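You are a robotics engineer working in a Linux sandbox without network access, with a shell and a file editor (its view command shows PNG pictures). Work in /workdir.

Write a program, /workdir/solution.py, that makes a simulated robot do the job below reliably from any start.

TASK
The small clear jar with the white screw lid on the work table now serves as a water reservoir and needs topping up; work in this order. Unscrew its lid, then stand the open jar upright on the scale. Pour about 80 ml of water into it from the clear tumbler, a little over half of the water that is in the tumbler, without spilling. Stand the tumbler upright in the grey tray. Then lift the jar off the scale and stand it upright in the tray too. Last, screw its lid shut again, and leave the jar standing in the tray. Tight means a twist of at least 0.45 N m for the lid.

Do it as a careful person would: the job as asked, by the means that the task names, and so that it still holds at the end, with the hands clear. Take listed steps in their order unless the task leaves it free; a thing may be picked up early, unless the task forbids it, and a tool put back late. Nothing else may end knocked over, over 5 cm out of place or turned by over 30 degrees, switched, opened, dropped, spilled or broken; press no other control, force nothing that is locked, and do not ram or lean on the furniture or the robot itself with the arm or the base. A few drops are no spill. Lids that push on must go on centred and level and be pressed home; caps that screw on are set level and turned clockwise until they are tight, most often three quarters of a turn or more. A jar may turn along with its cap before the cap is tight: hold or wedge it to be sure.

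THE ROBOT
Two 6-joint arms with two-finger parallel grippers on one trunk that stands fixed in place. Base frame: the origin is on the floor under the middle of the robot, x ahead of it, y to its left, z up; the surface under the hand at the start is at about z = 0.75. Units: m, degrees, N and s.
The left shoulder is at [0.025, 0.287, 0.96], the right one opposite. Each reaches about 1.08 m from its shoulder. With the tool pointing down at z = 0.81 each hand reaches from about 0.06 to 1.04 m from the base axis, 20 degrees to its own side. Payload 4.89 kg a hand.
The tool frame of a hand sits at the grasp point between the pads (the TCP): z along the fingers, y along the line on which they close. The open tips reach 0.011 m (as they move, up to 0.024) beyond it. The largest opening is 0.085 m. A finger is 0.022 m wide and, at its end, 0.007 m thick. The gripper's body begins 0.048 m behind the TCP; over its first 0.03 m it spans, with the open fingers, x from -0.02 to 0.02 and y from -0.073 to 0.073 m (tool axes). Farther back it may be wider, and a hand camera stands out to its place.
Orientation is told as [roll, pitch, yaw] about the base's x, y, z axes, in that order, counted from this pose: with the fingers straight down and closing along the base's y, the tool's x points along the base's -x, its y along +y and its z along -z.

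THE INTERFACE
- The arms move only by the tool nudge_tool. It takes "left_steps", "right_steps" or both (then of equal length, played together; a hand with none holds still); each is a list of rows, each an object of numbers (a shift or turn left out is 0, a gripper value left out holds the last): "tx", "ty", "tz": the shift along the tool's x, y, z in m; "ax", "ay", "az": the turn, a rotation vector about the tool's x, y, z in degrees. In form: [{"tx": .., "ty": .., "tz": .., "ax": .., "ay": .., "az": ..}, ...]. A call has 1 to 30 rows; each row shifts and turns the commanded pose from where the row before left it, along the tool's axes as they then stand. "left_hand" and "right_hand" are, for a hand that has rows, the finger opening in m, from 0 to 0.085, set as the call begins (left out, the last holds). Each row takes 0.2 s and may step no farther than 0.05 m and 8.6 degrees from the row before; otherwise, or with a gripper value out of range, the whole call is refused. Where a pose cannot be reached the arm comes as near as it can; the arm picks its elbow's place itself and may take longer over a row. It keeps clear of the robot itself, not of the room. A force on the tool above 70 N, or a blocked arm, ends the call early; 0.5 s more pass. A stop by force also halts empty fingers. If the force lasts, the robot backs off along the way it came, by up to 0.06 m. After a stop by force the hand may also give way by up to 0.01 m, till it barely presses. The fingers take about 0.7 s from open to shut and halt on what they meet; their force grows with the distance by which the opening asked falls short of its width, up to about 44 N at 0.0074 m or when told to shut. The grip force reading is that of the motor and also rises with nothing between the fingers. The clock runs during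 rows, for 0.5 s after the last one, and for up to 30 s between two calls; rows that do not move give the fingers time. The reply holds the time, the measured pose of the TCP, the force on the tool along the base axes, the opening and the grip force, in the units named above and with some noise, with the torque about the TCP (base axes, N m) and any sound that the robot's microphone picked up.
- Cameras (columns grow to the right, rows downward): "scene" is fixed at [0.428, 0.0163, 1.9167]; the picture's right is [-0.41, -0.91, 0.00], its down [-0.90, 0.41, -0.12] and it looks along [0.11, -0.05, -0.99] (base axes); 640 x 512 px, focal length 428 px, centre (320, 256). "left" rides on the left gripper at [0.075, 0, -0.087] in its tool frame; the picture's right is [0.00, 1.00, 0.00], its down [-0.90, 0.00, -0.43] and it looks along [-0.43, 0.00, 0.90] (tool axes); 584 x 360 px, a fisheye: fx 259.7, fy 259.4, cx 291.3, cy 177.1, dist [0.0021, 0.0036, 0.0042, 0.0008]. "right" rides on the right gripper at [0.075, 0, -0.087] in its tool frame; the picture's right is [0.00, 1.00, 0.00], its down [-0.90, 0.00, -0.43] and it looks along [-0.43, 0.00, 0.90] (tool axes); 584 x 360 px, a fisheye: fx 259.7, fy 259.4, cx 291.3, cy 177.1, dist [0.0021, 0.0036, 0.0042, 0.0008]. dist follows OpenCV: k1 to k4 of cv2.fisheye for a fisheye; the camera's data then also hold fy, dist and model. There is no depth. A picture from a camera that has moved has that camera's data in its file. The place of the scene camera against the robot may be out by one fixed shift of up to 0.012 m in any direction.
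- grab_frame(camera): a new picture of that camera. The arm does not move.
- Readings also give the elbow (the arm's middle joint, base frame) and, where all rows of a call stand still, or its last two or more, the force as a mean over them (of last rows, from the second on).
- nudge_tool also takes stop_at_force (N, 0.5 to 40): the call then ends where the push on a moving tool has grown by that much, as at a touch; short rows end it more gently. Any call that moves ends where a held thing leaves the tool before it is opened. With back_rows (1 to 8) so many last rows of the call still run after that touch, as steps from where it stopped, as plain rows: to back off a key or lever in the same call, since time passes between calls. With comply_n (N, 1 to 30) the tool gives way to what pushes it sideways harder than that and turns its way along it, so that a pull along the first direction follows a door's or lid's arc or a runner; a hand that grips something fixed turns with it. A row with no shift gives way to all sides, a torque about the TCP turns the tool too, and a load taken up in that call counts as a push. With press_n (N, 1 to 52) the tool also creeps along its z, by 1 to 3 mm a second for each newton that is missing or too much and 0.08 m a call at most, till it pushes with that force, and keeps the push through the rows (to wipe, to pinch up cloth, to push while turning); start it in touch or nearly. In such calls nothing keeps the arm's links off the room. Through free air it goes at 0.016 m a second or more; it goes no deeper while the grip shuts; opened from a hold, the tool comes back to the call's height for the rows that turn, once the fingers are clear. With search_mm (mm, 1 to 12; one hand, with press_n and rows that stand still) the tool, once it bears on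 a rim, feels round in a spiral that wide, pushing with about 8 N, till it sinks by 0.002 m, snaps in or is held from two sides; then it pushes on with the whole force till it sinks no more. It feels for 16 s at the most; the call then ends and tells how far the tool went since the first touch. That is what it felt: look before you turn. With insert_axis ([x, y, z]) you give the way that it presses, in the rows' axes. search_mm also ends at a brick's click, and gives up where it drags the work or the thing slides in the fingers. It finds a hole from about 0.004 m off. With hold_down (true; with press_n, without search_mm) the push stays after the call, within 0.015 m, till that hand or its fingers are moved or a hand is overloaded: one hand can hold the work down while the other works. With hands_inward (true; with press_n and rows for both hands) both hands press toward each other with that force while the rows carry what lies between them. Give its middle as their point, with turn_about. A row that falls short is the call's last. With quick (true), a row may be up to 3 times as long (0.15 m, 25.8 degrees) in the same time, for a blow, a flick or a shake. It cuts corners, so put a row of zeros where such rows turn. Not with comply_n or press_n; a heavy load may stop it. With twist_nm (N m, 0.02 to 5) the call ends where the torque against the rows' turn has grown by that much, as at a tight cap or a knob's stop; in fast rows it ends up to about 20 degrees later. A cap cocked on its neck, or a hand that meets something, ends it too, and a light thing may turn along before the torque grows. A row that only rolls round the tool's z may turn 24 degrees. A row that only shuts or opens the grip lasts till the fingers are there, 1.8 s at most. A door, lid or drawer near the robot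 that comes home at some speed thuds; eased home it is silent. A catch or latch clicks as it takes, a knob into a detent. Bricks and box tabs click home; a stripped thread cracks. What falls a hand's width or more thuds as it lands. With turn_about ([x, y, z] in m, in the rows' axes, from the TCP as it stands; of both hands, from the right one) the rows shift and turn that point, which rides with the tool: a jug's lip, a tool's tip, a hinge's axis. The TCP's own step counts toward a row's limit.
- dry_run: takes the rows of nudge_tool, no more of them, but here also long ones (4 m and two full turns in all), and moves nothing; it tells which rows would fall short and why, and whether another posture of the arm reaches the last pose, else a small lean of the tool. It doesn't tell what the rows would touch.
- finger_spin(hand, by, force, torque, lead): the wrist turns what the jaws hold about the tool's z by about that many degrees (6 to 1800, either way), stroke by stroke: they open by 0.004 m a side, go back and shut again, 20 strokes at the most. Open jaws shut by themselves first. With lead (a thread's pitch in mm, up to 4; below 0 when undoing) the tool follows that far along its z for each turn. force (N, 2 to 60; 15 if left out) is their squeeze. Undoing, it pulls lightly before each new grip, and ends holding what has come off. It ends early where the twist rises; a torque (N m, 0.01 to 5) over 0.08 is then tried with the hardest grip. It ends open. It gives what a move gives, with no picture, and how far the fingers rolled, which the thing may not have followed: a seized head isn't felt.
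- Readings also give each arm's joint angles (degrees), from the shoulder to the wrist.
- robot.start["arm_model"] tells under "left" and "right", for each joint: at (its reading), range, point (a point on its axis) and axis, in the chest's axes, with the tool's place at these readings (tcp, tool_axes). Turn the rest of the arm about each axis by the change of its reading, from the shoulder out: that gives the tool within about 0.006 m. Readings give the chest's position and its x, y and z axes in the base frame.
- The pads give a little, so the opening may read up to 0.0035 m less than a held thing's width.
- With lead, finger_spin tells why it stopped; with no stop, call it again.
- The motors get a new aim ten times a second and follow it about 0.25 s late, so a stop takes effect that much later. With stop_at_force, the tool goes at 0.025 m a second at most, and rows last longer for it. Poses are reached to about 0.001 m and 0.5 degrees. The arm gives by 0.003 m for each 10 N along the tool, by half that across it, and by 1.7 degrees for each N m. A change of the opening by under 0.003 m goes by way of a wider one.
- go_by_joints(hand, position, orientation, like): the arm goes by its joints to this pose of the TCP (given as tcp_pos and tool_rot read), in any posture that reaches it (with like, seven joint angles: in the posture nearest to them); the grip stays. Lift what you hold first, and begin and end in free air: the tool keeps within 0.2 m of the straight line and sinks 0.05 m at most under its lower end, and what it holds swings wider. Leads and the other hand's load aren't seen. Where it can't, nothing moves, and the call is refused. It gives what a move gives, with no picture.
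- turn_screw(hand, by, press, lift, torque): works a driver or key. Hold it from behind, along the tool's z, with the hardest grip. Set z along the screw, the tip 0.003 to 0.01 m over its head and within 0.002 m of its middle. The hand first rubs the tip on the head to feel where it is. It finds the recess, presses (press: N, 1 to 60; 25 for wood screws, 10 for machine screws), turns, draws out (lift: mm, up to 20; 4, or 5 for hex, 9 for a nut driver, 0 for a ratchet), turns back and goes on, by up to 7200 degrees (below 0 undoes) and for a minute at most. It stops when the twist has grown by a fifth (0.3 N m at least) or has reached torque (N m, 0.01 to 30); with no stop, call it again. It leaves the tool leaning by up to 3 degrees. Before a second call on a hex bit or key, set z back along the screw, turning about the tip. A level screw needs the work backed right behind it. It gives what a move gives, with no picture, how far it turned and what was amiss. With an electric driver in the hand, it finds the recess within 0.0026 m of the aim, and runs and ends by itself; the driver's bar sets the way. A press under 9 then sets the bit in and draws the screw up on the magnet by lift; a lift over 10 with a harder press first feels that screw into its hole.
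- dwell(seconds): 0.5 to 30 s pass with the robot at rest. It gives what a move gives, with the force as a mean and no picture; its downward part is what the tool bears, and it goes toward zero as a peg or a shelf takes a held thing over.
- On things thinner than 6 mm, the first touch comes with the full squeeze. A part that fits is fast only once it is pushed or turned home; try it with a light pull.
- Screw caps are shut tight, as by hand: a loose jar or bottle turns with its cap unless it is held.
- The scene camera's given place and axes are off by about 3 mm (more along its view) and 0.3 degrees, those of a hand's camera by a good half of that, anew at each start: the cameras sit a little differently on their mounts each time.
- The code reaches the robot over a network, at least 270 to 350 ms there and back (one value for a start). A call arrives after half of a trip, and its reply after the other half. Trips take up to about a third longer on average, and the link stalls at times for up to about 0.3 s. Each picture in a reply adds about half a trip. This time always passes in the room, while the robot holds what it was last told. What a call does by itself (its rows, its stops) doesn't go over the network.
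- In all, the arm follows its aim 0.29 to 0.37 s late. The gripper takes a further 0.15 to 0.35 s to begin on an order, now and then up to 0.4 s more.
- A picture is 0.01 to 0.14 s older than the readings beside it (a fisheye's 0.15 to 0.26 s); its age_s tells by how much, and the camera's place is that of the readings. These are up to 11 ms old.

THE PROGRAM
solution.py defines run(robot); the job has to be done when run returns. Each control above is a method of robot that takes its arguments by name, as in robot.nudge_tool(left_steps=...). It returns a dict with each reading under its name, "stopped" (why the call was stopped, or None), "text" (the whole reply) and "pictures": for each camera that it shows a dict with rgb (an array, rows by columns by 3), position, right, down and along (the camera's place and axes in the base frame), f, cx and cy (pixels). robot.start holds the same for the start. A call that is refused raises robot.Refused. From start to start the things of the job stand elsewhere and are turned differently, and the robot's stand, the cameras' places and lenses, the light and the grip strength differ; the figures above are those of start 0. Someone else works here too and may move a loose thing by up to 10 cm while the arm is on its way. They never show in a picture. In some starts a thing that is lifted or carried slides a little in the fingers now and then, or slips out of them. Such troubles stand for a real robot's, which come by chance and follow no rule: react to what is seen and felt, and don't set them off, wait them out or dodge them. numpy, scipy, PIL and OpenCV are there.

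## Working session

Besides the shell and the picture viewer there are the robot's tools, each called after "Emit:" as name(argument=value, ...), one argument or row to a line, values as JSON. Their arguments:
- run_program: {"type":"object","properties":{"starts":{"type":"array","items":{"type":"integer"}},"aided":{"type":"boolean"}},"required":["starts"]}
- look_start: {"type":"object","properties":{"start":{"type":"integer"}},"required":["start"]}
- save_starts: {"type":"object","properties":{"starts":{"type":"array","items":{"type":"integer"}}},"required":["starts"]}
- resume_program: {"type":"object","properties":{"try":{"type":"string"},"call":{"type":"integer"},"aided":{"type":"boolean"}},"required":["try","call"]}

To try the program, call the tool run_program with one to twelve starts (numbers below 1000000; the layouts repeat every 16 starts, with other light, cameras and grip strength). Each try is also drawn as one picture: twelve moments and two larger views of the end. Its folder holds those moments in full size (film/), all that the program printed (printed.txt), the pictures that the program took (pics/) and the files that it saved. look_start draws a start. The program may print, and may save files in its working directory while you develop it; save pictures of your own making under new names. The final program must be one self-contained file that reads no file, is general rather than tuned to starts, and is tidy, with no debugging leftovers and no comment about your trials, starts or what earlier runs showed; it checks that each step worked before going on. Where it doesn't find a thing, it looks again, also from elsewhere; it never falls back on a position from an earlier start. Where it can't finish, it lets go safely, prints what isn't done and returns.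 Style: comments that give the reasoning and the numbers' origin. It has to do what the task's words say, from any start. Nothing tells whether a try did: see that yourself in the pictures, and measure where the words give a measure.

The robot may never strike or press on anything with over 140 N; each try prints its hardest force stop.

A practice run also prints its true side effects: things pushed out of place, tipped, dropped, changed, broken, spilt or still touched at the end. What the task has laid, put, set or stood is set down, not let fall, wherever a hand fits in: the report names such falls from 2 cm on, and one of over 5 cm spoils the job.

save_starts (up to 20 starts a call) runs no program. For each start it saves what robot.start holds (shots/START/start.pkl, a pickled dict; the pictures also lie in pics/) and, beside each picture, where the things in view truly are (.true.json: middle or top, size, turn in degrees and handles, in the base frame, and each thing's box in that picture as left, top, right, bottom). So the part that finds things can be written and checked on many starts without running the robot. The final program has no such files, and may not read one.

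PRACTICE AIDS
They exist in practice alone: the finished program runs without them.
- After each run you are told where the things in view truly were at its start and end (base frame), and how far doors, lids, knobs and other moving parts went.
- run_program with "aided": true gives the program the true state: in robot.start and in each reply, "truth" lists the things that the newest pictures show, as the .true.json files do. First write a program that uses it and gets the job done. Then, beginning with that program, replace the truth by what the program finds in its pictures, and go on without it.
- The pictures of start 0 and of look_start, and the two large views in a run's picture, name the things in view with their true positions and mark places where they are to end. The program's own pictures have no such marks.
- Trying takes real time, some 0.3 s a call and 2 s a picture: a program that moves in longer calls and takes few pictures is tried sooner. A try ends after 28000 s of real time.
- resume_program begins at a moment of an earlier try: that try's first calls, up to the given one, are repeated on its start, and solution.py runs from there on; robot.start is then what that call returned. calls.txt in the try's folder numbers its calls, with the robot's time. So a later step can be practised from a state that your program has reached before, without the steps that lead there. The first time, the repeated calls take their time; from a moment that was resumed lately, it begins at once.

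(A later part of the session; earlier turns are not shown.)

```bash
cd /workdir; wc -l src/*.py; cat src/10_head.py src/20_arm.py
```

```text
   68 src/10_head.py
  248 src/20_arm.py
  200 src/30_sight.py
  101 src/35_models.py
  354 src/40_hands.py
  339 src/50_job.py
 1310 total
"""Top up the jar: unscrew it, pour 80 ml into it on the scale, stand tumbler and jar in the tray, screw it shut.

The right hand holds the jar from the side and reads the scale; the left hand works the lid from above and
the tumbler from the side. Lengths are in m, angles in degrees, places in the base frame.
"""
from functools import partial
from itertools import product

import cv2
import numpy as np
from scipy import ndimage
from scipy.spatial.distance import cdist
from scipy.spatial.transform import Rotation

# Sizes of the things, as measured on them.
TABLE = 0.75
JAR_R, JAR_H, NECK_R = 0.036, 0.118, 0.0275
LID_R, LID_H, PITCH = 0.0305, 0.015, 0.0035
LID_SHUT, LID_LOOSE = 0.106, 0.109                # the lid's lower edge over the jar's foot: tight, and laid on
TUMBLER_R, TUMBLER_H = 0.039, 0.092
SCALE_HALF, SCALE_TOP = np.array([0.109, 0.084]), TABLE + 0.018      # its x runs from the display to the pan
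DISPLAY_HALF, DISPLAY_X, PAN_X = (0.0125, 0.031), -0.086, 0.018
TRAY_HALF = np.array([0.084, 0.129])              # to the outside of its rim; the floor is 0.007 less all round
TRAY_FLOOR, TRAY_RIM = TABLE + 0.004, TABLE + 0.030
CLUTTER = 0.03                                    # the tools and parts that lie about are no higher

UP = np.array([0.0, 0.0, 1.0])
OPEN = 0.085


class Trouble(Exception):
    """A step did not work and cannot be put right."""


class Slipped(Exception):
    """A thing has left the fingers, or hangs in them too badly to go on. The argument is that thing."""


def at(xy, z):
    return np.array([xy[0], xy[1], z], float)


def heading(angle):
    """The level unit vector at this bearing."""
    return np.array([np.cos(np.radians(angle)), np.sin(np.radians(angle)), 0.0])


def bearing(v):
    return np.degrees(np.arctan2(v[1], v[0]))


def turn(axis, angle):
    return Rotation.from_rotvec(np.asarray(axis, float) * np.radians(angle)).as_matrix()


def turn_between(Ra, Rb):
    """The rotation vector (degrees, base axes) that takes Ra to Rb."""
    return np.degrees(Rotation.from_matrix(Rb @ Ra.T).as_rotvec())


def upright(axis):
    """The least turn that makes this axis point up."""
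    return turn(np.cross(axis, UP), np.degrees(1 / np.sinc(np.arccos(min(axis[2], 1.0)) / np.pi)))


def norm(v):
    return float(np.linalg.norm(v))


# ----------------------------------------------------------------------------------------------------------------
# The arms
# ----------------------------------------------------------------------------------------------------------------

# Link lengths, joint ranges and the right arm's base, from robot.start["arm_model"]; the left arm is its mirror.
UPPER, FORE, SIDE, WRIST, HAND = 0.425, 0.392, 0.134, 0.100, 0.242
SHOULDER = np.array([0.06, -0.42, 0.96])
RANGES = np.array([[-170, 170], [-95, 112], [2, 164], [-66, 273], [-170, 170], [-175, 175]], float)
POINTING_DOWN = np.diag([-1.0, 1.0, -1.0])


def from_side(azimuth, dip):
    """Tool axes with the fingers pointing at this bearing, dip below level, the camera on top."""
    ahead, d = heading(azimuth), np.radians(dip)
    z = np.cos(d) * ahead - np.sin(d) * UP
    x = np.sin(d) * ahead + np.cos(d) * UP
    return np.stack([x, np.cross(z, x), z], 1)


def from_above(azimuth, lean=0.0):
    """Tool axes with the fingers pointing down, leaning toward this bearing, the camera behind them."""
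    return from_side(azimuth, 90.0 - lean) * [-1, -1, 1]


def tip_reach(width):
    """How far the fingertips stand beyond the TCP: they swing forward from 0.011 to 0.024 as they close."""
    return float(np.interp(width, [0.0, 0.04, 0.061, 0.072, 0.085], [0.024, 0.0225, 0.019, 0.016, 0.011]))


def rod(a, b, radius, count):
    return np.c_[np.linspace(a, b, count), np.full(count, radius)]


def hand_balls(width):
    """The gripper as balls (x, y, z, radius) in the tool frame, measured from pictures of it."""
    half, tip = width / 2, tip_reach(width)
    balls = [[0.081, 0, -0.098, 0.020], [0.055, 0, -0.113, 0.011],       # the camera and its stalk
             [-0.039, 0, -0.098, 0.018], [-0.039, 0, -0.110, 0.018],     # the plug box opposite to it
             [0, 0, -0.115, 0.039], [0, 0, -0.150, 0.040]]
    for s in (1, -1):
        balls += [[0, s * half, tip - 0.010, 0.012], [0, s * half, tip - 0.028, 0.012], [0, s * 0.017, -0.072, 0.025]]
        balls += list(rod([0, s * (half + 0.015), tip - 0.052], [0, s * 0.054, -0.082], 0.017, 4))
    return np.array(balls)


def upright_balls(radius, height):
    """A vessel with its foot at the origin as rings of small balls, which follow its wall and flat ends closely."""
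    ring = np.array([heading(a) for a in range(0, 360, 30)] + [np.zeros(3)]) * (radius - 0.007)
    return np.vstack([np.c_[ring + z * UP, np.full(len(ring), 0.008)]
                      for z in np.linspace(0.008, height - 0.008, 1 + int(height / 0.016))])


def placed(balls, p, R=np.eye(3), margin=0.0):
    return np.c_[p + balls[:, :3] @ R.T, balls[:, 3] + margin]


def gap(a, b):
    """The least distance between two sets of balls."""
    return float((cdist(a[:, :3], b[:, :3]) - a[:, 3:] - b[:, 3]).min())


# A path is a function from 0..1 to a pose of the tool (p, R).

def straight(pa, Ra, pb, Rb):
    spin = turn_between(Ra, Rb)
    return lambda s: (pa + s * (pb - pa), turn(spin, s) @ Ra)


def pieces(path, step, spin):
    """Into how many equal pieces a path must be cut for none to shift by over step or turn by over spin."""
    poses = [path(s) for s in np.linspace(0, 1, 21)]
    return int(np.ceil(20 * max(max(norm(pb - pa) / step, norm(turn_between(Ra, Rb)) / spin)
                                for (pa, Ra), (pb, Rb) in zip(poses, poses[1:])) - 1e-3))


def rows_through(poses):
    return [dict(zip(("tx", "ty", "tz", "ax", "ay", "az"),
                     map(float, np.r_[Ra.T @ (pb - pa), Ra.T @ turn_between(Ra, Rb)])))
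            for (pa, Ra), (pb, Rb) in zip(poses, poses[1:])]


class Arm:
    """One arm: its readings, its kinematics and its moves."""

    def __init__(self, robot, readings, side):
        self.robot, self.readings, self.side = robot, readings, side
        self.mirror = np.array([1.0, 1.0 if side == "right" else -1.0, 1.0])
        self.mount = None                         # its camera's place in the tool frame
        self.held = None

    def read(self, name):
        return self.readings[f"{self.side}_{name}"]

    @property
    def p(self):
        return np.array(self.read("tcp_pos"))

    @property
    def R(self):
        return Rotation.from_euler("xyz", self.read("tool_rot"), degrees=True).as_matrix() @ POINTING_DOWN

    @property
    def width(self):
        return self.read("width")

    @property
    def twist(self):
        """The torque that resists a clockwise turn about the vertical."""
        return self.read("ft_torque")[2]

    @property
    def flipped(self):
        """With the wrist flipped the forearm lies above a level hand, as a grip from the side needs; not flipped,
        a hand that points down reaches 0.2 m farther."""
        return self.read("joint angles")[5] < 0

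    def solve(self, p, R, flipped):
        """Joint angles and the links as balls for a pose of the tool, elbow up; None if it is out of reach."""
        x, z = R[:, 0] * self.mirror, R[:, 2] * self.mirror
        w3 = p * self.mirror - HAND * z
        w = w3 - SHOULDER
        if np.hypot(w[0], w[1]) < SIDE + 0.01:
            return None
        q1 = bearing(w) - np.degrees(np.arcsin(SIDE / np.hypot(w[0], w[1])))
        out, across = heading(q1), heading(q1 + 90)
        sign = -1 if flipped else 1
        pitch = np.arctan2(-sign * (z @ out), -sign * z[2])
        link = np.cos(pitch) * out - np.sin(pitch) * UP
        a, b = (w - WRIST * link) @ out, (w - WRIST * link)[2]
        cos_elbow = (a * a + b * b - UPPER ** 2 - FORE ** 2) / (2 * UPPER * FORE)
        if abs(cos_elbow) > 1:
            return None
        q3 = np.arccos(cos_elbow)
        q2 = np.arctan2(a, b) - np.arctan2(FORE * np.sin(q3), UPPER + FORE * cos_elbow)
        q4 = (np.degrees(q2 + q3 - pitch) + 76.5) % 360 - 76.5      # wrapped midway between the joint's two ends
        q5 = sign * np.arccos(np.clip(z @ across, -1, 1))
        q6 = np.arctan2(x @ np.cross(link, z), -x @ link)
        joints = np.array([q1, np.degrees(q2), np.degrees(q3), q4, np.degrees(q5), np.degrees(q6)])
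        elbow = SHOULDER + UPPER * (np.sin(q2) * out + np.cos(q2) * UP)
        w2 = w3 - WRIST * link
        w1 = w2 - SIDE * across
        links = np.vstack([rod(SHOULDER - 0.15 * UP, SHOULDER, 0.07, 3),
                           rod(SHOULDER + SIDE * across, elbow + SIDE * across, 0.06, 6),
                           rod(elbow, w1, 0.048, 8), rod(w1 - 0.02 * across, w2, 0.043, 4),
                           rod(w2 - 0.02 * link, w3, 0.043, 3), rod(w3 - 0.02 * z, w3 + 0.06 * z, 0.043, 3)])
        links[:, :3] *= self.mirror
        return joints, links

    def shape(self, p, R, width=OPEN, bend=10.0):
        """The whole arm as balls, or None if the pose is not comfortably in reach: the elbow bent by at least
        bend, no joint near its end, the wrist well off its singular line, the hand clear of its own arm."""
        solved = self.solve(p, R, self.flipped)
        if solved is None:
            return None
        q, links = solved
        if (q < RANGES[:, 0] + 5).any() or (q > RANGES[:, 1] - 5).any() or q[2] < bend or not 22 < abs(q[4]) < 158:
            return None
        if (links[3:, 2] - links[3:, 3]).min() < TABLE + CLUTTER:
            return None
        hand = placed(hand_balls(width), p, R)
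        # The first 9 balls are the base and the upper arm, the next 8 the forearm, the last 6 the outer wrist.
        if gap(links[:9], links[-6:]) < 0.015 or gap(links[:17], hand) < 0.015:
            return None
        return np.vstack([links, hand])

    def present_shape(self):
        hand = placed(hand_balls(self.width), self.p, self.R)
        solved = self.solve(self.p, self.R, self.flipped)
        return hand if solved is None else np.vstack([solved[1], hand])

    def swing(self, pa, Ra, pb, Rb, bulge):
        """The path that takes the wrist round the arm's base, so that it never cuts through the part out of reach.
        bulge bends it sideways."""
        spin, base = turn_between(Ra, Rb), SHOULDER * self.mirror
        start, end = (np.array([norm(w[:2]), bearing(w), w[2]])
                      for w in (pa - HAND * Ra[:, 2] - base, pb - HAND * Rb[:, 2] - base))
        aside = bulge * heading(bearing(pb - pa) + 90)

        def path(s):
            r, angle, z = start + s * (end - start)
            R = turn(spin, s) @ Ra
            return base + r * heading(angle) + z * UP + HAND * R[:, 2] + aside * np.sin(np.pi * s), R
        return path

    def screw(self, centre, angle):
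        """The path that turns the tool about the upright line through centre, rising as the lid's thread does."""
        p, R = self.p, self.R
        return lambda s: (centre + turn(UP, s * angle) @ (p - centre) + s * angle / 360 * PITCH * UP,
                          turn(UP, s * angle) @ R)

    def call(self, control, **arguments):
        """Returns why the call was stopped, or None. Fingers that are told to shut close on what has left them."""
        reply = getattr(self.robot, control)(**arguments)
        self.readings.update(reply)
        if self.held and self.width < self.held.width - 0.005:
            raise Slipped(self.held)
        return reply["stopped"]

    def play(self, rows, **options):
        return self.call("nudge_tool", **{f"{self.side}_steps": rows}, **options)

    def follow(self, *paths, step=0.04, spin=7.0, **options):
        """Play paths in rows of at most step and spin, each eased in and out, in as few calls of 30 rows as can be.
        Returns why it stopped, or None."""
        calls = []
        for path in paths:
            full_rows = pieces(path, step, spin)
            parts = int(np.ceil(full_rows / 27))
            for k in range(parts):
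                count = int(np.ceil(full_rows / parts)) + 2
                ease = np.minimum(3, np.minimum(np.arange(1, count + 1), np.arange(count, 0, -1)))
                rows = rows_through([path((k + s) / parts) for s in np.r_[0, np.cumsum(ease)] / ease.sum()])
                if not calls or len(calls[-1]) + len(rows) > 30:
                    calls.append([])
                calls[-1] += rows
        return next(filter(None, (self.play(rows, **options) for rows in calls)), None)

    def move(self, p, R=None, **options):
        return self.follow(straight(self.p, self.R, p, self.R if R is None else R), **options)

    def settle(self, p, R, within=0.001):
        """Correct the small miss that is left after a move. The joints have some play, so a full correction
        would overshoot."""
        for _ in range(4):
            if norm(p - self.p) < within and norm(turn_between(self.R, R)) < 600 * within:
                return
            self.play(rows_through([straight(self.p, self.R, p, R)(s) for s in (0, 0.4, 0.8)]))

    def touch(self, shift, force=3.0, step=0.0012):
        """Creep along shift till the push grows by force, and tell if it did. The stop comes 0.3 s late, which at
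        the usual pace is under 2 mm or about 10 N."""
        return self.move(self.p + shift, step=step, stop_at_force=force) is not None

    def grip(self, width):
        self.play([{}], **{f"{self.side}_hand": float(width)})

    def change_posture(self, p, R, flipped):
        joints = self.solve(p, R, flipped)[0]
        angles = Rotation.from_matrix(R @ POINTING_DOWN).as_euler("xyz", degrees=True)
        self.call("go_by_joints", hand=self.side, position=p.tolist(), orientation=angles.tolist(),
                  like=np.insert(joints, 2, 0.0).tolist())
        if self.flipped != flipped or norm(self.p - p) > 0.02:
            raise Trouble(f"the {self.side} arm did not get into its posture")

    def look(self):
        picture = self.robot.grab_frame(camera=self.side)["pictures"][self.side]
        return View(picture, self.p + self.R @ self.mount)
```

```bash
cd /workdir; cat src/40_hands.py
```

```text
# ----------------------------------------------------------------------------------------------------------------
# Handling: finding, taking, carrying and setting down
# ----------------------------------------------------------------------------------------------------------------

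CARRY = TABLE + CLUTTER + 0.008       # the height of a carried thing's foot: over the clutter and the tray's rim
BACK = 0.07                           # this far back, the fingertips are 0.025 short of a vessel
WORK_AREA = [(0.31, 1.06), (-0.55, 0.42)]         # the part of the table that the hands reach


class Thing:
    """A round thing: how a hand takes it, and what is known of its place. It either stands on its foot or sits in
    the hand."""

    def __init__(self, name, model, arm, width):
        self.name, self.model, self.arm, self.width = name, model, arm, width
        self.foot = None                          # where it stands or last stood
        self.seat = None                          # its foot and axis in the tool frame, while it is held

    def place(self):
        """Its foot and axis."""
        if self.arm.held is not self:
            return self.foot, UP
        return self.arm.p + self.arm.R @ self.seat[0], self.arm.R @ self.seat[1]

    def balls(self, foot, axis, margin=0.0):
        return placed(upright_balls(self.model.radius, self.model.height), foot, upright(axis).T, margin)

    def carried_to(self, foot, R):
        """The pose of the hand, with axes as near to R as can be, that has the held thing upright at foot."""
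        R = upright(R @ self.seat[1]) @ R
        return foot - R @ self.seat[0], R


class Vessel(Thing):
    """It is taken from the side, height over its foot, with the hand dipped so that its body clears the table."""
    flipped = True

    def __init__(self, name, model, arm, width, height, short, dip):
        super().__init__(name, model, arm, width)
        self.height, self.short, self.dip = height, short, dip

    def grips(self):
        return [from_side(azimuth, self.dip) for azimuth in range(-120, 125, 5)]

    def grip_point(self, foot, R):
        """The TCP stops short of the axis, because the pads swing forward as they close."""
        return foot + self.height * UP - self.short * heading(bearing(R[:, 2]))

    def approach(self, R):
        back = -BACK * heading(bearing(R[:, 2]))
        return [back + 0.12 * UP, back, np.zeros(3)]


class Lid(Thing):
    """It is taken from above; where the arm is at its full stretch, the hand leans away from the robot."""
    flipped = False
    AZIMUTHS, LEANS = range(-115, 65, 5), (0, 15, 25, 35)

    def grips(self, lean=0):
        return [from_above(azimuth, lean) for azimuth in self.AZIMUTHS]

    def grip_point(self, foot, R):
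        """The lowest corner of the fingertips, 0.011 off their middle, ends 2.5 mm over the lid's lower edge."""
        return foot + (0.0025 - tip_reach(self.width) * R[2, 2] + 0.011 * abs(R[2, 0])) * UP

    def approach(self, R):
        return [0.1 * UP, 0.03 * UP, np.zeros(3)]


class Hands:
    """What the two arms can do with the things on the table, and what is known of where these are."""

    def __init__(self, robot):
        self.robot = robot
        readings = dict(robot.start)
        self.left, self.right = self.arms = [Arm(robot, readings, side) for side in ("left", "right")]
        # The jar is held on its label, under the lid; the tumbler low, so that the fingers clear the jar's mouth.
        self.jar = Vessel("jar", SHUT_JAR, self.right, 0.0716, height=0.078, short=0.006, dip=1)
        self.tumbler = Vessel("tumbler", TUMBLER, self.left, 0.0763, height=0.052, short=0.003, dip=16)
        self.lid = Lid("lid", LID, self.left, 0.0607)
        self.flats = {}                           # (x, y, yaw) of SCALE and TRAY

    # ---- what is where ----

    def loose(self, without=None):
        """The things whose own place is known; a lid that is on the jar has none."""
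        return [t for t in (self.jar, self.tumbler, self.lid) if t is not without and t.place()[0] is not None]

    def on(self, flat, x, y, z):
        """A point given in the axes of the scale or the tray."""
        pose = self.flats[flat]
        return at(pose, z) + turn(UP, pose[2]) @ [x, y, 0.0]

    def floor(self, xy):
        """For each place, the height of what a thing stands on there."""
        z = np.full(len(xy), TABLE)
        for flat, half, height in ((SCALE, SCALE_HALF, SCALE_TOP), (TRAY, TRAY_HALF, TRAY_FLOOR)):
            local = (xy - self.flats[flat][:2]) @ turn(UP, self.flats[flat][2])[:2, :2]
            z[(np.abs(local) < half).all(1)] = height
        return z

    def footing(self, xy):
        return at(xy, self.floor(np.array([xy[:2]]))[0])

    def vacant(self, xy, without=None):
        """One round thing fits another's model fairly well, so no find may overlap a known thing."""
        return all(norm(xy - t.place()[0][:2]) > 0.055 or t.place()[0][2] > TABLE + 0.1 for t in self.loose(without))

    def scene(self):
        return View(self.robot.grab_frame(camera="scene")["pictures"]["scene"])

    def hunt(self, name, find, ranges, step, enough, allowed, views=None):
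        """Search with all cameras; if that fails, move the empty hands and search again."""
        for where in (None, (0.5, 0.4), (0.45, 0.2), (0.65, 0.25)):
            for arm in self.arms:
                if where and not arm.held:
                    p = at(where, 1.12) * arm.mirror * [1, -1, 1]
                    self.travel(arm, p, from_side(25 * arm.mirror[1], 40) if arm.flipped else from_above(0))
            pose = locate(find, views or [self.scene()] + [arm.look() for arm in self.arms], ranges, step, enough, allowed)
            if pose is not None:
                return pose
            views = None
        raise Trouble(f"the {name} is not to be seen standing on the table")

    def hunt_for(self, thing, ranges, views=None):
        xy = self.hunt(thing.name, partial(thing.model.search, floor=self.floor), ranges, 0.005,
                       2.8 * thing.model.sure, partial(self.vacant, without=thing), views)
        thing.foot = self.footing(xy)

    def sight(self, thing, view):
        """Find a standing thing in a close picture, up to 0.12 from where it was, and tell if it is there."""
        fits = [fit for reach, step in ((0.008, 0.002), (0.12, 0.003))
                for fit in thing.model.search(view, near(thing.foot[:2], reach), step, self.floor)]
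        score, xy = max((f for f in fits if self.vacant(f[1], thing)), key=lambda f: f[0], default=(0, None))
        if score > thing.model.sure:
            thing.foot = self.footing(xy)
        return score > thing.model.sure

    def check_scene(self):
        """Someone may have moved a thing since it was last seen. Believe so where the scene camera shows it clearly
        better elsewhere; its error of up to 0.016 is put right by a close look when the hand gets there."""
        view = self.scene()

        def moved(find, pose, step, sure):
            here = find(view, near(pose, 0.02), 0.004)[0][0]
            score, there = find(view, near(pose[:2], 0.12) + near(pose, 0.03)[2:], step)[0]
            return there if score > max(sure, here + 0.12) else None
        for flat, pose in self.flats.items():
            there = moved(flat.search, pose, 0.012, 0.4)
            self.flats[flat] = pose if there is None else there
        for thing in self.loose():
            if thing.arm.held is not thing:
                there = moved(partial(thing.model.search, floor=self.floor), thing.foot[:2], 0.005, 1.5 * thing.model.sure)
                if there is not None and self.vacant(there, thing):
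                    thing.foot = self.footing(there)

    def check_seat(self, thing):
        """See how the thing sits in the fingers now. Gives the picture."""
        arm = thing.arm
        view = arm.look()
        score, foot, axis = thing.model.search_held(view, *thing.place(), arm.p, arm.R)
        if score < thing.model.sure - 0.04:
            raise Slipped(thing)
        # The fit's own scatter is 2 degrees for the glass, so a smaller lean is none.
        top, known = foot + thing.model.height * axis, thing.place()[1]
        axis = known if norm(axis - known) < np.radians(3.5) else axis
        thing.seat = (top - thing.model.height * axis - arm.p) @ arm.R, axis @ arm.R
        return view

    # ---- planning ----

    def tall(self, arm, without=None):
        """What an arm should stay well away from, as balls with a margin: the other arm and the round things."""
        other = self.left if arm is self.right else self.right
        return np.vstack([placed(other.present_shape(), np.zeros(3), margin=0.009)]
                         + [t.balls(*t.place(), 0.003 if t is self.lid else 0.008)
                            for t in self.loose(without) if t is not arm.held])

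    def low(self):
        """What it may pass closely over: the scale and the tray's rim."""
        if len(self.flats) < 2:
            return np.array([[0, 0, 0, 0.0]])
        top = grid(*[np.arange(0.01 - half, half - 0.009, 0.018) for half in SCALE_HALF], [SCALE_TOP - 0.011], [0.013])
        x, y = TRAY_HALF - 0.003
        corners = np.array([[x, y, 1], [x, -y, 1], [-x, -y, 1], [-x, y, 1]]) * [1, 1, TRAY_RIM - 0.003]
        rim = np.vstack([rod(corners[k - 1], corners[k], 0.005, 22) for k in range(4)])
        return np.vstack([placed(balls, at(self.flats[flat], 0), turn(UP, self.flats[flat][2]))
                          for flat, balls in ((SCALE, top), (TRAY, rim))])

    def travel(self, arm, p, R, step=0.04, without=None):
        """Go up, across and down to a pose by the lowest and straightest way that is clear, and a load goes round
        what is in its way rather than over it."""
        obstacles, here, axes = np.vstack([self.tall(arm, without), self.low()]), arm.p, arm.R
        load = arm.held.balls(*arm.held.seat) if arm.held else np.zeros((0, 4))

        def room(p, R):
            shape = arm.shape(p, R, arm.width, bend=3)
            return -1.0 if shape is None else gap(np.vstack([shape, placed(load, p, R)]), obstacles)

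        def clear(path, least):
            return all(room(*path(s)) > least for s in np.linspace(0, 1, 1 + pieces(path, 0.015, 5))[1:])

        def lowest(p, R):
            """The TCP's height at which hand and load are over the clutter."""
            balls = placed(np.vstack([hand_balls(arm.width), load]), p, R)
            return p[2] + CARRY - (balls[:, 2] - balls[:, 3]).min()
        heights = np.arange(max(lowest(here, axes), lowest(p, R)), 1.3, 0.04)
        bulges = (0, 0.05, -0.05, 0.1, -0.1, 0.15, -0.15, 0.2, -0.2) if arm.held else (0, 0.1, -0.1)
        # Both ends may lie within a margin, as where a thing stands; the way must not go deeper into it.
        at_start, at_end = (np.clip(room(*pose), -0.01, 0) - 0.001 for pose in ((here, axes), (p, R)))
        for z, bulge in sorted(product(heights, bulges), key=lambda way: way[0] * (10 if arm.held else 1) + abs(way[1])):
            a, b = at(here, max(z, here[2])), at(p, max(z, p[2]))
            up, across, down = straight(here, axes, a, axes), arm.swing(a, axes, b, R, bulge), straight(b, R, p, R)
            if clear(across, 0) and clear(up, at_start) and clear(down, at_end):
                stopped = arm.follow(up, across, down, step=step)
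                if stopped and arm.held:
                    raise Slipped(arm.held)
                if stopped or norm(arm.p - p) > 0.02:
                    raise Trouble(f"the {arm.side} arm was stopped on its way")
                return
        raise Trouble(f"the {arm.side} arm has no clear way")

    def best_grip(self, thing, foot, grips=None):
        """Of the hand's axes for taking or leaving a thing at foot, those with most room round the hand and in the
        elbow and with the wrist farthest from its singular line; None if none will do."""
        arm, tall, low = thing.arm, self.tall(thing.arm, thing), self.low()
        best = -np.inf, None
        for R in thing.grips() if grips is None else grips:
            p = thing.grip_point(foot, R)
            points = [p + shift for shift in thing.approach(R)] + [p + 0.04 * UP]
            shapes = [arm.shape(point, R) for point in points]
            if any(shape is None for shape in shapes):
                continue
            room, joints = gap(np.vstack(shapes), tall), np.array([arm.solve(q, R, arm.flipped)[0] for q in points])
            merit = (1000 * min(room, 0.03) + min(160 - joints[:, 2].max(), joints[:, 2].min(), 30)
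                     - 0.15 * abs(abs(joints[-1, 4]) - 90) - 0.02 * abs(joints[-1, 5]))
            if room > 0 and gap(np.vstack(shapes), low) > 0 and merit > best[0]:
                best = merit, R
        return best[1]

    # ---- moves ----

    def make_way(self, arm):
        """Take an empty hand up and out to its own side, where it is in nobody's way."""
        p = np.array([0.62, -0.45, 1.05]) if arm.flipped else np.array([0.52, -0.47, 1.12])
        self.travel(arm, p * arm.mirror, from_side(0, 15) if arm.flipped else from_above(0))

    def take_posture(self, arm, flipped):
        """The hand swings wide as the wrist turns over, so that is done high up and out at the side."""
        if arm.flipped != flipped:
            self.make_way(arm)
            p = np.array([0.64, -0.47, 1.08]) if flipped else np.array([0.52, -0.47, 1.12])
            arm.change_posture(p * arm.mirror, from_side(0, 15) if flipped else from_above(0), flipped)

    def close_on(self, thing, foot):
        """Shut the fingers and tell if they hold the thing. They bring it to their middle."""
        arm = thing.arm
        arm.grip(0.0)
        if abs(arm.width - thing.width) > 0.004:
            arm.grip(OPEN)
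            return False
        foot = foot - arm.R[:, 1] * ((foot - arm.p) @ arm.R[:, 1])
        arm.held, thing.seat = thing, ((foot - arm.p) @ arm.R, UP @ arm.R)
        return True

    def reach_round(self, thing, R, stages):
        """Bring the open fingers round a standing thing, looking at each stage whether it is still there."""
        arm = thing.arm
        for k in stages:
            aim = thing.foot
            p = thing.grip_point(aim, R) + thing.approach(R)[k]
            if k == 0:
                self.travel(arm, p, R)
            elif k == 1:
                arm.move(p, R)
            elif norm(p - arm.p) > 0.003:
                arm.move(p, R, **(dict(step=0.005, stop_at_force=5) if thing is self.lid else dict(step=0.012)))
            seen = self.sight(thing, arm.look())
            # The open fingers have 4 mm to spare on each side of the tumbler.
            if not seen or norm(thing.foot - aim) > (0.025, 0.008, 0.003)[k]:
                if k == 2:
                    arm.move(arm.p + thing.approach(R)[1], step=0.012)
                if not seen:
                    self.travel(arm, at(arm.p, max(arm.p[2], 1.0)), arm.R, without=thing)
                    self.hunt_for(thing, near(thing.foot[:2], 0.2))
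                return False
        arm.settle(thing.grip_point(thing.foot, R), R, 0.0015)
        return True

    def take(self, thing, grips=None):
        arm = thing.arm
        if arm.held is thing:
            return
        self.take_posture(arm, thing.flipped)
        for _ in range(6):
            if norm(thing.grip_point(thing.foot, arm.R) - arm.p) < 0.006:
                R, stages = arm.R, (2,)
            else:
                R, stages = self.best_grip(thing, thing.foot, grips), (0, 1, 2)
            if R is None:
                raise Trouble(f"there is no room to take the {thing.name}")
            if self.reach_round(thing, R, stages):
                if self.close_on(thing, thing.foot):
                    return
                arm.move(arm.p + thing.approach(R)[1], step=0.012)
        raise Trouble(f"the {thing.name} could not be gripped")

    def stand(self, thing, where, R, on_arrival=None):
        """Carry the held thing to where() and set it down there by feel; the fingers stay shut. on_arrival gets the
        picture taken over the place, and may correct it."""
        arm = thing.arm
        if R is None:
            raise Trouble(f"there is no room to set the {thing.name} down")
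        for _ in range(3):
            self.travel(arm, *thing.carried_to(at(where(), CARRY), R), step=0.03)
            view = self.check_seat(thing)
            if on_arrival:
                on_arrival(view)
            arm.settle(*thing.carried_to(at(where(), CARRY), R), 0.002)
            touched = (arm.touch((where()[2] + 0.005 - thing.place()[0][2]) * UP, force=5, step=0.004)
                       or arm.touch(-0.014 * UP))
            if touched and abs(thing.place()[0][2] - where()[2]) < 0.006:
                thing.foot = self.footing(thing.place()[0])
                return
        raise Trouble(f"the {thing.name} did not come to stand")

    def release(self, thing, leave=True):
        arm = thing.arm
        thing.foot, arm.held = self.footing(thing.place()[0]), None
        arm.grip(OPEN)
        if leave:
            arm.move(arm.p + (0.08 * UP if thing is self.lid else thing.approach(arm.R)[1] + 0.008 * UP), step=0.015)

    def put(self, thing, where, R, on_arrival=None, leave=True):
        """Stand it there, let go and see that it does stand there. Gives that picture."""
        self.stand(thing, where, R, on_arrival)
        self.release(thing, leave)
        view = thing.arm.look()
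        if not self.sight(thing, view) or thing.foot[2] != where()[2]:
            raise Slipped(thing)
        return view

    def lower_and_release(self, thing):
        """Whatever still hangs in the fingers is let down till it meets something, so that it does not fall."""
        arm = thing.arm
        if arm.held is thing:
            thing.foot, arm.held = thing.place()[0], None
            hand = placed(hand_balls(arm.width), arm.p, arm.R)
            depth = min(thing.foot[2] - TABLE + 0.005, (hand[:, 2] - hand[:, 3]).min() - TABLE - 0.002)
            if arm.width > 0.02 and depth > 0:
                arm.touch(-depth * UP, step=0.003)
            self.release(thing)
```

```bash
cd /workdir; cat src/50_job.py
```

```text
# ----------------------------------------------------------------------------------------------------------------
# The job
# ----------------------------------------------------------------------------------------------------------------

WANTED = 80                           # g of water
TIGHT = 0.7                           # N m: well over the 0.45 asked for, and no more than the lid had at first


class Job(Hands):
    """The steps. Each can be run again after a slip, and goes on from what is done by then."""

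    def __init__(self, robot):
        super().__init__(robot)
        self.bare = None                          # spots on the table with nothing on them
        self.lid_is_loose = False
        self.tare, self.pulses = None, 0

    def survey(self):
        """Each thing is sought where a hand can work with it, the scale with its display toward the robot."""
        pictures = self.robot.start["pictures"]
        views = [View(pictures["scene"])]
        for arm in self.arms:
            arm.mount = camera_mount(pictures[arm.side], arm.p, arm.R)
            views.append(View(pictures[arm.side], arm.p + arm.R @ arm.mount))
        self.bare = bare_spots(views, grid(np.arange(0.38, 0.63, 0.02), np.arange(-0.26, 0.35, 0.02)))
        ranges = [(0.5, 1.08), (-0.3, 0.35), (-90, 90)]
        tray = self.hunt("tray", TRAY.search, ranges, 0.012, 0.7, lambda pose: True, views)
        scale = self.hunt("scale", SCALE.search, ranges, 0.012, 0.7, lambda pose: norm((pose - tray)[:2]) > 0.15, views)
        self.flats = {TRAY: np.r_[tray[:2], (tray[2] + 90) % 180 - 90], SCALE: scale}
        for thing in (self.jar, self.tumbler):
            self.hunt_for(thing, [(0.32, 0.8), (-0.55, 0.4)], views)

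    # ---- the lid ----

    def strokes(self, foot, obstacles, leans=Lid.LEANS):
        """How the left hand can turn the lid of a jar at foot: the lean and the two end azimuths of its longest
        stroke, a degree of lean counting as 0.7 of stroke. The stroke's length comes first in the result."""
        best = -np.inf, None
        for lean in leans:
            first = None
            for azimuth, R in zip(Lid.AZIMUTHS, self.lid.grips(lean)):
                shape = self.left.shape(self.lid.grip_point(foot + LID_LOOSE * UP, R), R, 0.074, bend=16)
                first = None if shape is None or gap(shape, obstacles) < 0 else azimuth if first is None else first
                if first is not None and azimuth - first >= 30 and azimuth - first - 0.7 * lean > best[0]:
                    best = azimuth - first - 0.7 * lean, (lean, first, azimuth)
        return best

    def strokes_if(self, foot, R):
        """The same, were the right hand to hold the jar at foot with the axes R."""
        shape = None if R is None else self.right.shape(self.jar.grip_point(foot, R), R, self.jar.width, bend=14)
        if shape is None:
            return -np.inf, None
        return self.strokes(foot, np.vstack([placed(shape, np.zeros(3), margin=0.009),
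                                             self.tumbler.balls(*self.tumbler.place(), 0.008)]))

    def planned_strokes(self, leans=Lid.LEANS):
        plan = self.strokes(self.jar.place()[0], self.tall(self.left, self.jar), leans)[1]
        if plan is None:
            raise Trouble("the left hand has no room to turn the lid")
        return plan

    def spots(self, home):
        """The bare spots a hand's width from jar and tumbler, the nearest to home first."""
        feet = [at(xy, TABLE) for xy in self.bare if self.footing(xy)[2] == TABLE
                and all(norm(xy - t.place()[0][:2]) > 0.14 for t in self.loose() if t.arm.held is not t)]
        return sorted(feet, key=lambda foot: norm(foot[:2] - home))

    def hold_jar(self):
        """Hold the jar standing where the left hand can give its lid long strokes; carry it there if need be."""
        self.take(self.jar)
        if self.strokes_if(self.jar.foot, self.right.R)[0] >= 120:
            return
        for foot in self.spots((0.5, -0.14))[::3]:
            R = self.best_grip(self.jar, foot)
            if self.strokes_if(foot, R)[0] >= 120:
                return self.stand(self.jar, lambda: foot, R)
        raise Trouble("there is no place at which both hands can work on the jar")

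    def grip_lid(self, bottom, R):
        """Shut the left hand, which is open round the lid or over it, on the lid that is on the jar."""
        p = self.lid.grip_point(bottom, R)
        if norm(p - self.left.p) > 0.005:
            self.left.move(p, R, step=0.012)
        self.left.settle(p, R)
        if not self.close_on(self.lid, bottom):
            raise Trouble("the fingers did not find the lid on the jar")

    def next_stroke(self, azimuth, lean):
        """Let go of the lid, swing round it to this azimuth and take it again."""
        bottom, self.left.held = self.lid.place()[0], None
        self.left.grip(0.073)
        p, R = self.left.p, self.left.R
        back = azimuth - self.azimuth()
        self.left.follow(lambda s: (p, turn(UP, s * back) @ R), spin=8.4)
        self.grip_lid(at(self.jar.place()[0], bottom[2]), from_above(azimuth, lean))

    def azimuth(self):
        """That of the left hand while it works from above."""
        return (bearing(self.left.R[:, 1]) + 120) % 360 - 210

    def lid_on_jar(self):
        """Where the right hand's camera sees the lid's lower edge on the jar, or None if the jar is open."""
        view, top = self.right.look(), self.jar.place()[0] + 0.112 * UP
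        ranges = near(top[:2], 0.012) + [(top[2] - 0.009, top[2] + 0.009)]
        score, bottom = search(view, partial(LID.rate, view), ranges, (0.0015,) * 3, top)[0]
        return bottom if score > LID.sure else None

    def lift_lid(self, bottom):
        """Turn the lid anticlockwise till a light pull takes it off the held jar."""
        left = self.left
        lean, low, high = self.planned_strokes()
        R = from_above(low, lean)
        self.travel(left, self.lid.grip_point(bottom, R) + 0.04 * UP, R)
        self.grip_lid(bottom, R)
        turned = 0
        # The thread is three quarters of a turn long; three turns allow for fingers that slide on the lid.
        while turned < 1080:
            self.lid_is_loose |= turned > 300
            if self.lid_is_loose:
                before = left.p
                if not left.touch(0.008 * UP, force=7, step=0.002):
                    left.move(left.p + 0.018 * UP, step=0.008)
                    return
                left.move(before)
            if turned:
                self.next_stroke(low, lean)
            # It breaks away within 15 degrees, and is given time for that.
            gently = 0 if turned else 15
            for angle, spin in ((gently, 2.5), (high - low - gently, 8.4)):
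                left.follow(left.screw(self.jar.place()[0], angle), spin=spin)
            turned += high - low
        raise Trouble("the lid does not come off")

    def open_jar(self):
        """Unscrew the lid and lay it on a bare spot on the left, out of the way of the right arm."""
        if self.left.p[1] < 0.3 and self.jar.model is SHUT_JAR and not self.right.held:
            self.make_way(self.left)
        if self.jar.model is SHUT_JAR:
            self.hold_jar()
        bottom = self.lid_on_jar()
        if bottom is None and not self.lid_is_loose:
            raise Slipped(self.jar)
        if bottom is not None:
            self.lift_lid(bottom)
        self.jar.model = OPEN_JAR
        if self.left.held:
            self.check_scene()
            lean = np.degrees(np.arccos(-self.left.R[2, 2]))
            plans = ((foot, self.best_grip(self.lid, foot, self.lid.grips(lean))) for foot in self.spots((0.48, 0.2)))
            foot, R = next((plan for plan in plans if plan[1] is not None), (None, None))
            self.put(self.lid, lambda: foot, R)
        elif not self.sight(self.lid, self.left.look()):
            self.hunt_for(self.lid, near(self.lid.foot[:2], 0.3))

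    # ---- the water ----

    def jar_to_scale(self):
        self.take_posture(self.left, True)
        self.take(self.jar)
        pan = self.on(SCALE, PAN_X, 0, SCALE_TOP)
        self.put(self.jar, lambda: pan, self.best_grip(self.jar, pan))

    def weigh(self):
        """Read the scale with the right hand's camera, from the right, where the left hand never comes. None if
        it can be read from none of three places."""
        pose = np.r_[self.on(SCALE, DISPLAY_X, 0, 0)[:2], self.flats[SCALE][2]]
        for azimuth, dip in ((50, 20), (35, 30), (65, 30)):
            p, R = at(pose, SCALE_TOP + 0.047) - 0.04 * heading(azimuth), from_side(azimuth, dip)
            if norm(self.right.p - p) > 0.005:
                self.travel(self.right, p, R)
            grams = read_display(self.right.look(), pose)
            if grams is not None:
                return grams
        return None

    def pouring_pose(self, azimuth, tilt, past=0.002, over=None):
        """The left hand's pose with the tumbler tilted and its lip past the middle of the jar's mouth and over it.
        It tilts 50 degrees to the right of the fingers, which keeps the wrist off the table and the camera off the
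        jar. The lip is as low as lets the wall clear the neck by 6 mm, so that what creeps down the outside still
        drops into the jar."""
        if over is None:
            over = 0.006 + (NECK_R + past) / np.tan(np.radians(tilt))
        toward = heading(azimuth - 50)
        p, R = self.tumbler.carried_to(-TUMBLER_H * UP - TUMBLER_R * toward, from_side(azimuth, self.tumbler.dip))
        tip = turn(np.cross(UP, toward), tilt)
        return self.jar.foot + (JAR_H + over) * UP + past * toward + tip @ p, tip @ R

    def tilting(self, azimuth):
        """The path from upright beside the jar to 42 degrees over it; the water begins to run at 48."""
        return lambda s: self.pouring_pose(azimuth, 42 * s, -0.055 + 0.057 * s ** 1.5, 0.05 - 0.011 * s ** 3)

    def pour(self):
        """A slow stream clings to the glass and runs down outside, so the water goes over in one brisk dip, and
        the scale tells whether another is needed."""
        left, tumbler = self.left, self.tumbler
        self.make_way(self.right)
        self.take(tumbler)
        self.check_scene()
        azimuth = next((a for a in (-35, -45, -25, -55, -15) if all(
            left.shape(*pose) is not None for pose in (self.tilting(a)(0), self.pouring_pose(a, 72)))), None)
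        if azimuth is None:
            raise Trouble("the left hand cannot pour into the jar where it stands")
        beside = at(self.jar.foot - 0.14 * heading(azimuth - 50), CARRY)
        self.travel(left, *tumbler.carried_to(beside, from_side(azimuth, tumbler.dip)), step=0.03)
        grams = self.weigh()
        self.tare = self.tare if self.pulses else grams
        self.check_seat(tumbler)
        left.follow(straight(left.p, left.R, *self.tilting(azimuth)(0)), self.tilting(azimuth), step=0.015, spin=5)
        left.settle(*self.tilting(azimuth)(1), 0.0015)
        poured = 0 if None in (grams, self.tare) else grams - self.tare
        while self.pulses < 4 and poured < WANTED - 7:
            tilts = (45, 51, 58, 64) + (67.5,) * 5 + (62, 54, 47, 44)
            self.pulses += 1
            left.play(rows_through([(left.p, left.R)] + [self.pouring_pose(azimuth, tilt) for tilt in tilts]))
            grams = self.weigh()
            print("scale:", self.tare, grams)
            break
        left.follow(straight(left.p, left.R, *self.tilting(azimuth)(1)), lambda s: self.tilting(azimuth)(1 - s),
                    straight(*self.tilting(azimuth)(0), *tumbler.carried_to(beside, from_side(azimuth, tumbler.dip))),
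                    step=0.015, spin=5)

    # ---- the tray ----

    def sight_tray(self, view):
        score, pose = TRAY.search(view, near(self.flats[TRAY], 0.018), 0.003)[0]
        if score > 0.22:
            self.flats[TRAY] = pose

    def tumbler_to_tray(self):
        """It goes to the tray's left end, 0.013 from the rim, which leaves most room for the work on the jar."""
        self.take(self.tumbler)
        self.check_scene()
        where = partial(self.on, TRAY, -0.02, 0.072, TRAY_FLOOR)
        self.sight_tray(self.put(self.tumbler, where, self.best_grip(self.tumbler, where()), self.sight_tray))
        self.take_posture(self.left, False)

    def jar_to_tray(self):
        """It goes along the tray's near side, 0.010 from the rim, to where the left hand gets the longest strokes."""
        self.take_posture(self.left, False)
        self.take(self.jar)
        plans = []
        for along in (-0.035, -0.055, -0.075):
            foot = self.on(TRAY, -0.031, along, TRAY_FLOOR)
            for azimuth in (30, 35, 40, 45):
                R = self.best_grip(self.jar, foot, [from_side(azimuth, self.jar.dip)])
                plans.append((self.strokes_if(foot, R)[0], foot, R))
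        _, foot, R = max(plans, key=lambda plan: plan[0])
        self.put(self.jar, lambda: foot, R, leave=False)

    def lay_lid_on(self, R):
        """Bring the held lid down over the neck. It drops on only within 1.5 mm; off that it stays on the rim,
        9 mm higher, and the hand then feels round for the neck."""
        left, lid = self.left, self.lid
        for _ in range(3):
            self.travel(left, *lid.carried_to(self.jar.place()[0] + (JAR_H + 0.025) * UP, R), step=0.03)
            self.check_seat(lid)
            self.check_seat(self.jar)
            foot, axis = self.jar.place()
            over = lid.carried_to(foot + (JAR_H + 0.004) * axis, R)
            left.move(*over, step=0.01)
            left.settle(*over, 0.0006)
            left.touch(-0.02 * UP, force=4)
            if lid.place()[0][2] - foot[2] > LID_LOOSE + 0.003:
                left.play([{}], press_n=8, search_mm=4, insert_axis=(-UP @ left.R).tolist())
            if lid.place()[0][2] - foot[2] < LID_LOOSE + 0.003:
                return
            left.move(left.p + 0.02 * UP, step=0.008)
        raise Trouble("the lid does not go over the neck")

    def tighten(self, lean, low, high):
        """Turn the lid clockwise, briskly till the twist rises, then by degrees: from there it grows by 0.03 N m a
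        degree. Tells if it got tight."""
        left, turned, near_end = self.left, 0, False
        while turned < 900:
            start, centre = self.azimuth(), self.jar.place()[0]
            if start - low < 8:
                self.next_stroke(high, lean)
                continue
            if near_end:
                left.follow(left.screw(centre, -np.clip((TIGHT + 0.05 - left.twist) / 0.04, 3, 8)), spin=3)
                if left.twist > TIGHT - 0.05:
                    return True
            else:
                near_end = left.follow(left.screw(centre, low - start), spin=6, twist_nm=0.25) is not None
            turned += max(start - self.azimuth(), 10)
        return False

    def shut_jar(self):
        left, lid = self.left, self.lid
        if lid.foot[2] > TABLE + 0.1:
            self.take(self.jar)
        lean, low, high = self.planned_strokes()
        self.take(lid, lid.grips(lean))
        self.take(self.jar)
        self.lay_lid_on(from_above(high, lean))
        tight = self.tighten(lean, low, high)
        left.held, lid.foot = None, None
        left.grip(0.076)
        left.move(left.p + 0.08 * UP)
        bottom = self.lid_on_jar()
        if not tight or bottom is None or bottom[2] - self.jar.place()[0][2] > LID_SHUT + 0.002:
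            raise Trouble("the lid is not tight")
        self.jar.model = SHUT_JAR
        self.release(self.jar)
        if not self.sight(self.jar, self.right.look()) or self.jar.foot[2] != TRAY_FLOOR:
            raise Trouble("the jar does not stand in the tray")

    # ---- the whole ----

    def attempt(self, step):
        for _ in range(5):
            try:
                return step()
            except Slipped as slip:
                print(f"The {slip.args[0].name} slipped; taking it again.")
                self.lower_and_release(slip.args[0])
        raise Trouble("things keep slipping from the fingers")

    def run(self):
        steps = {"find the things": self.survey, "unscrew the lid": self.open_jar,
                 "stand the jar on the scale": self.jar_to_scale, "pour the water": self.pour,
                 "stand the tumbler in the tray": self.tumbler_to_tray, "stand the jar in the tray": self.jar_to_tray,
                 "screw the lid shut": self.shut_jar}
        for k, step in enumerate(steps.values()):
            try:
                self.attempt(step)
            except (Trouble, self.robot.Refused) as trouble:
                print(f"Stopped: {trouble}. Not done: {', '.join(list(steps)[k:])}.")
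                for arm in self.arms:
                    if arm.held:
                        self.lower_and_release(arm.held)
                return
        print("Done.")


def run(robot):
    Job(robot).run()
```

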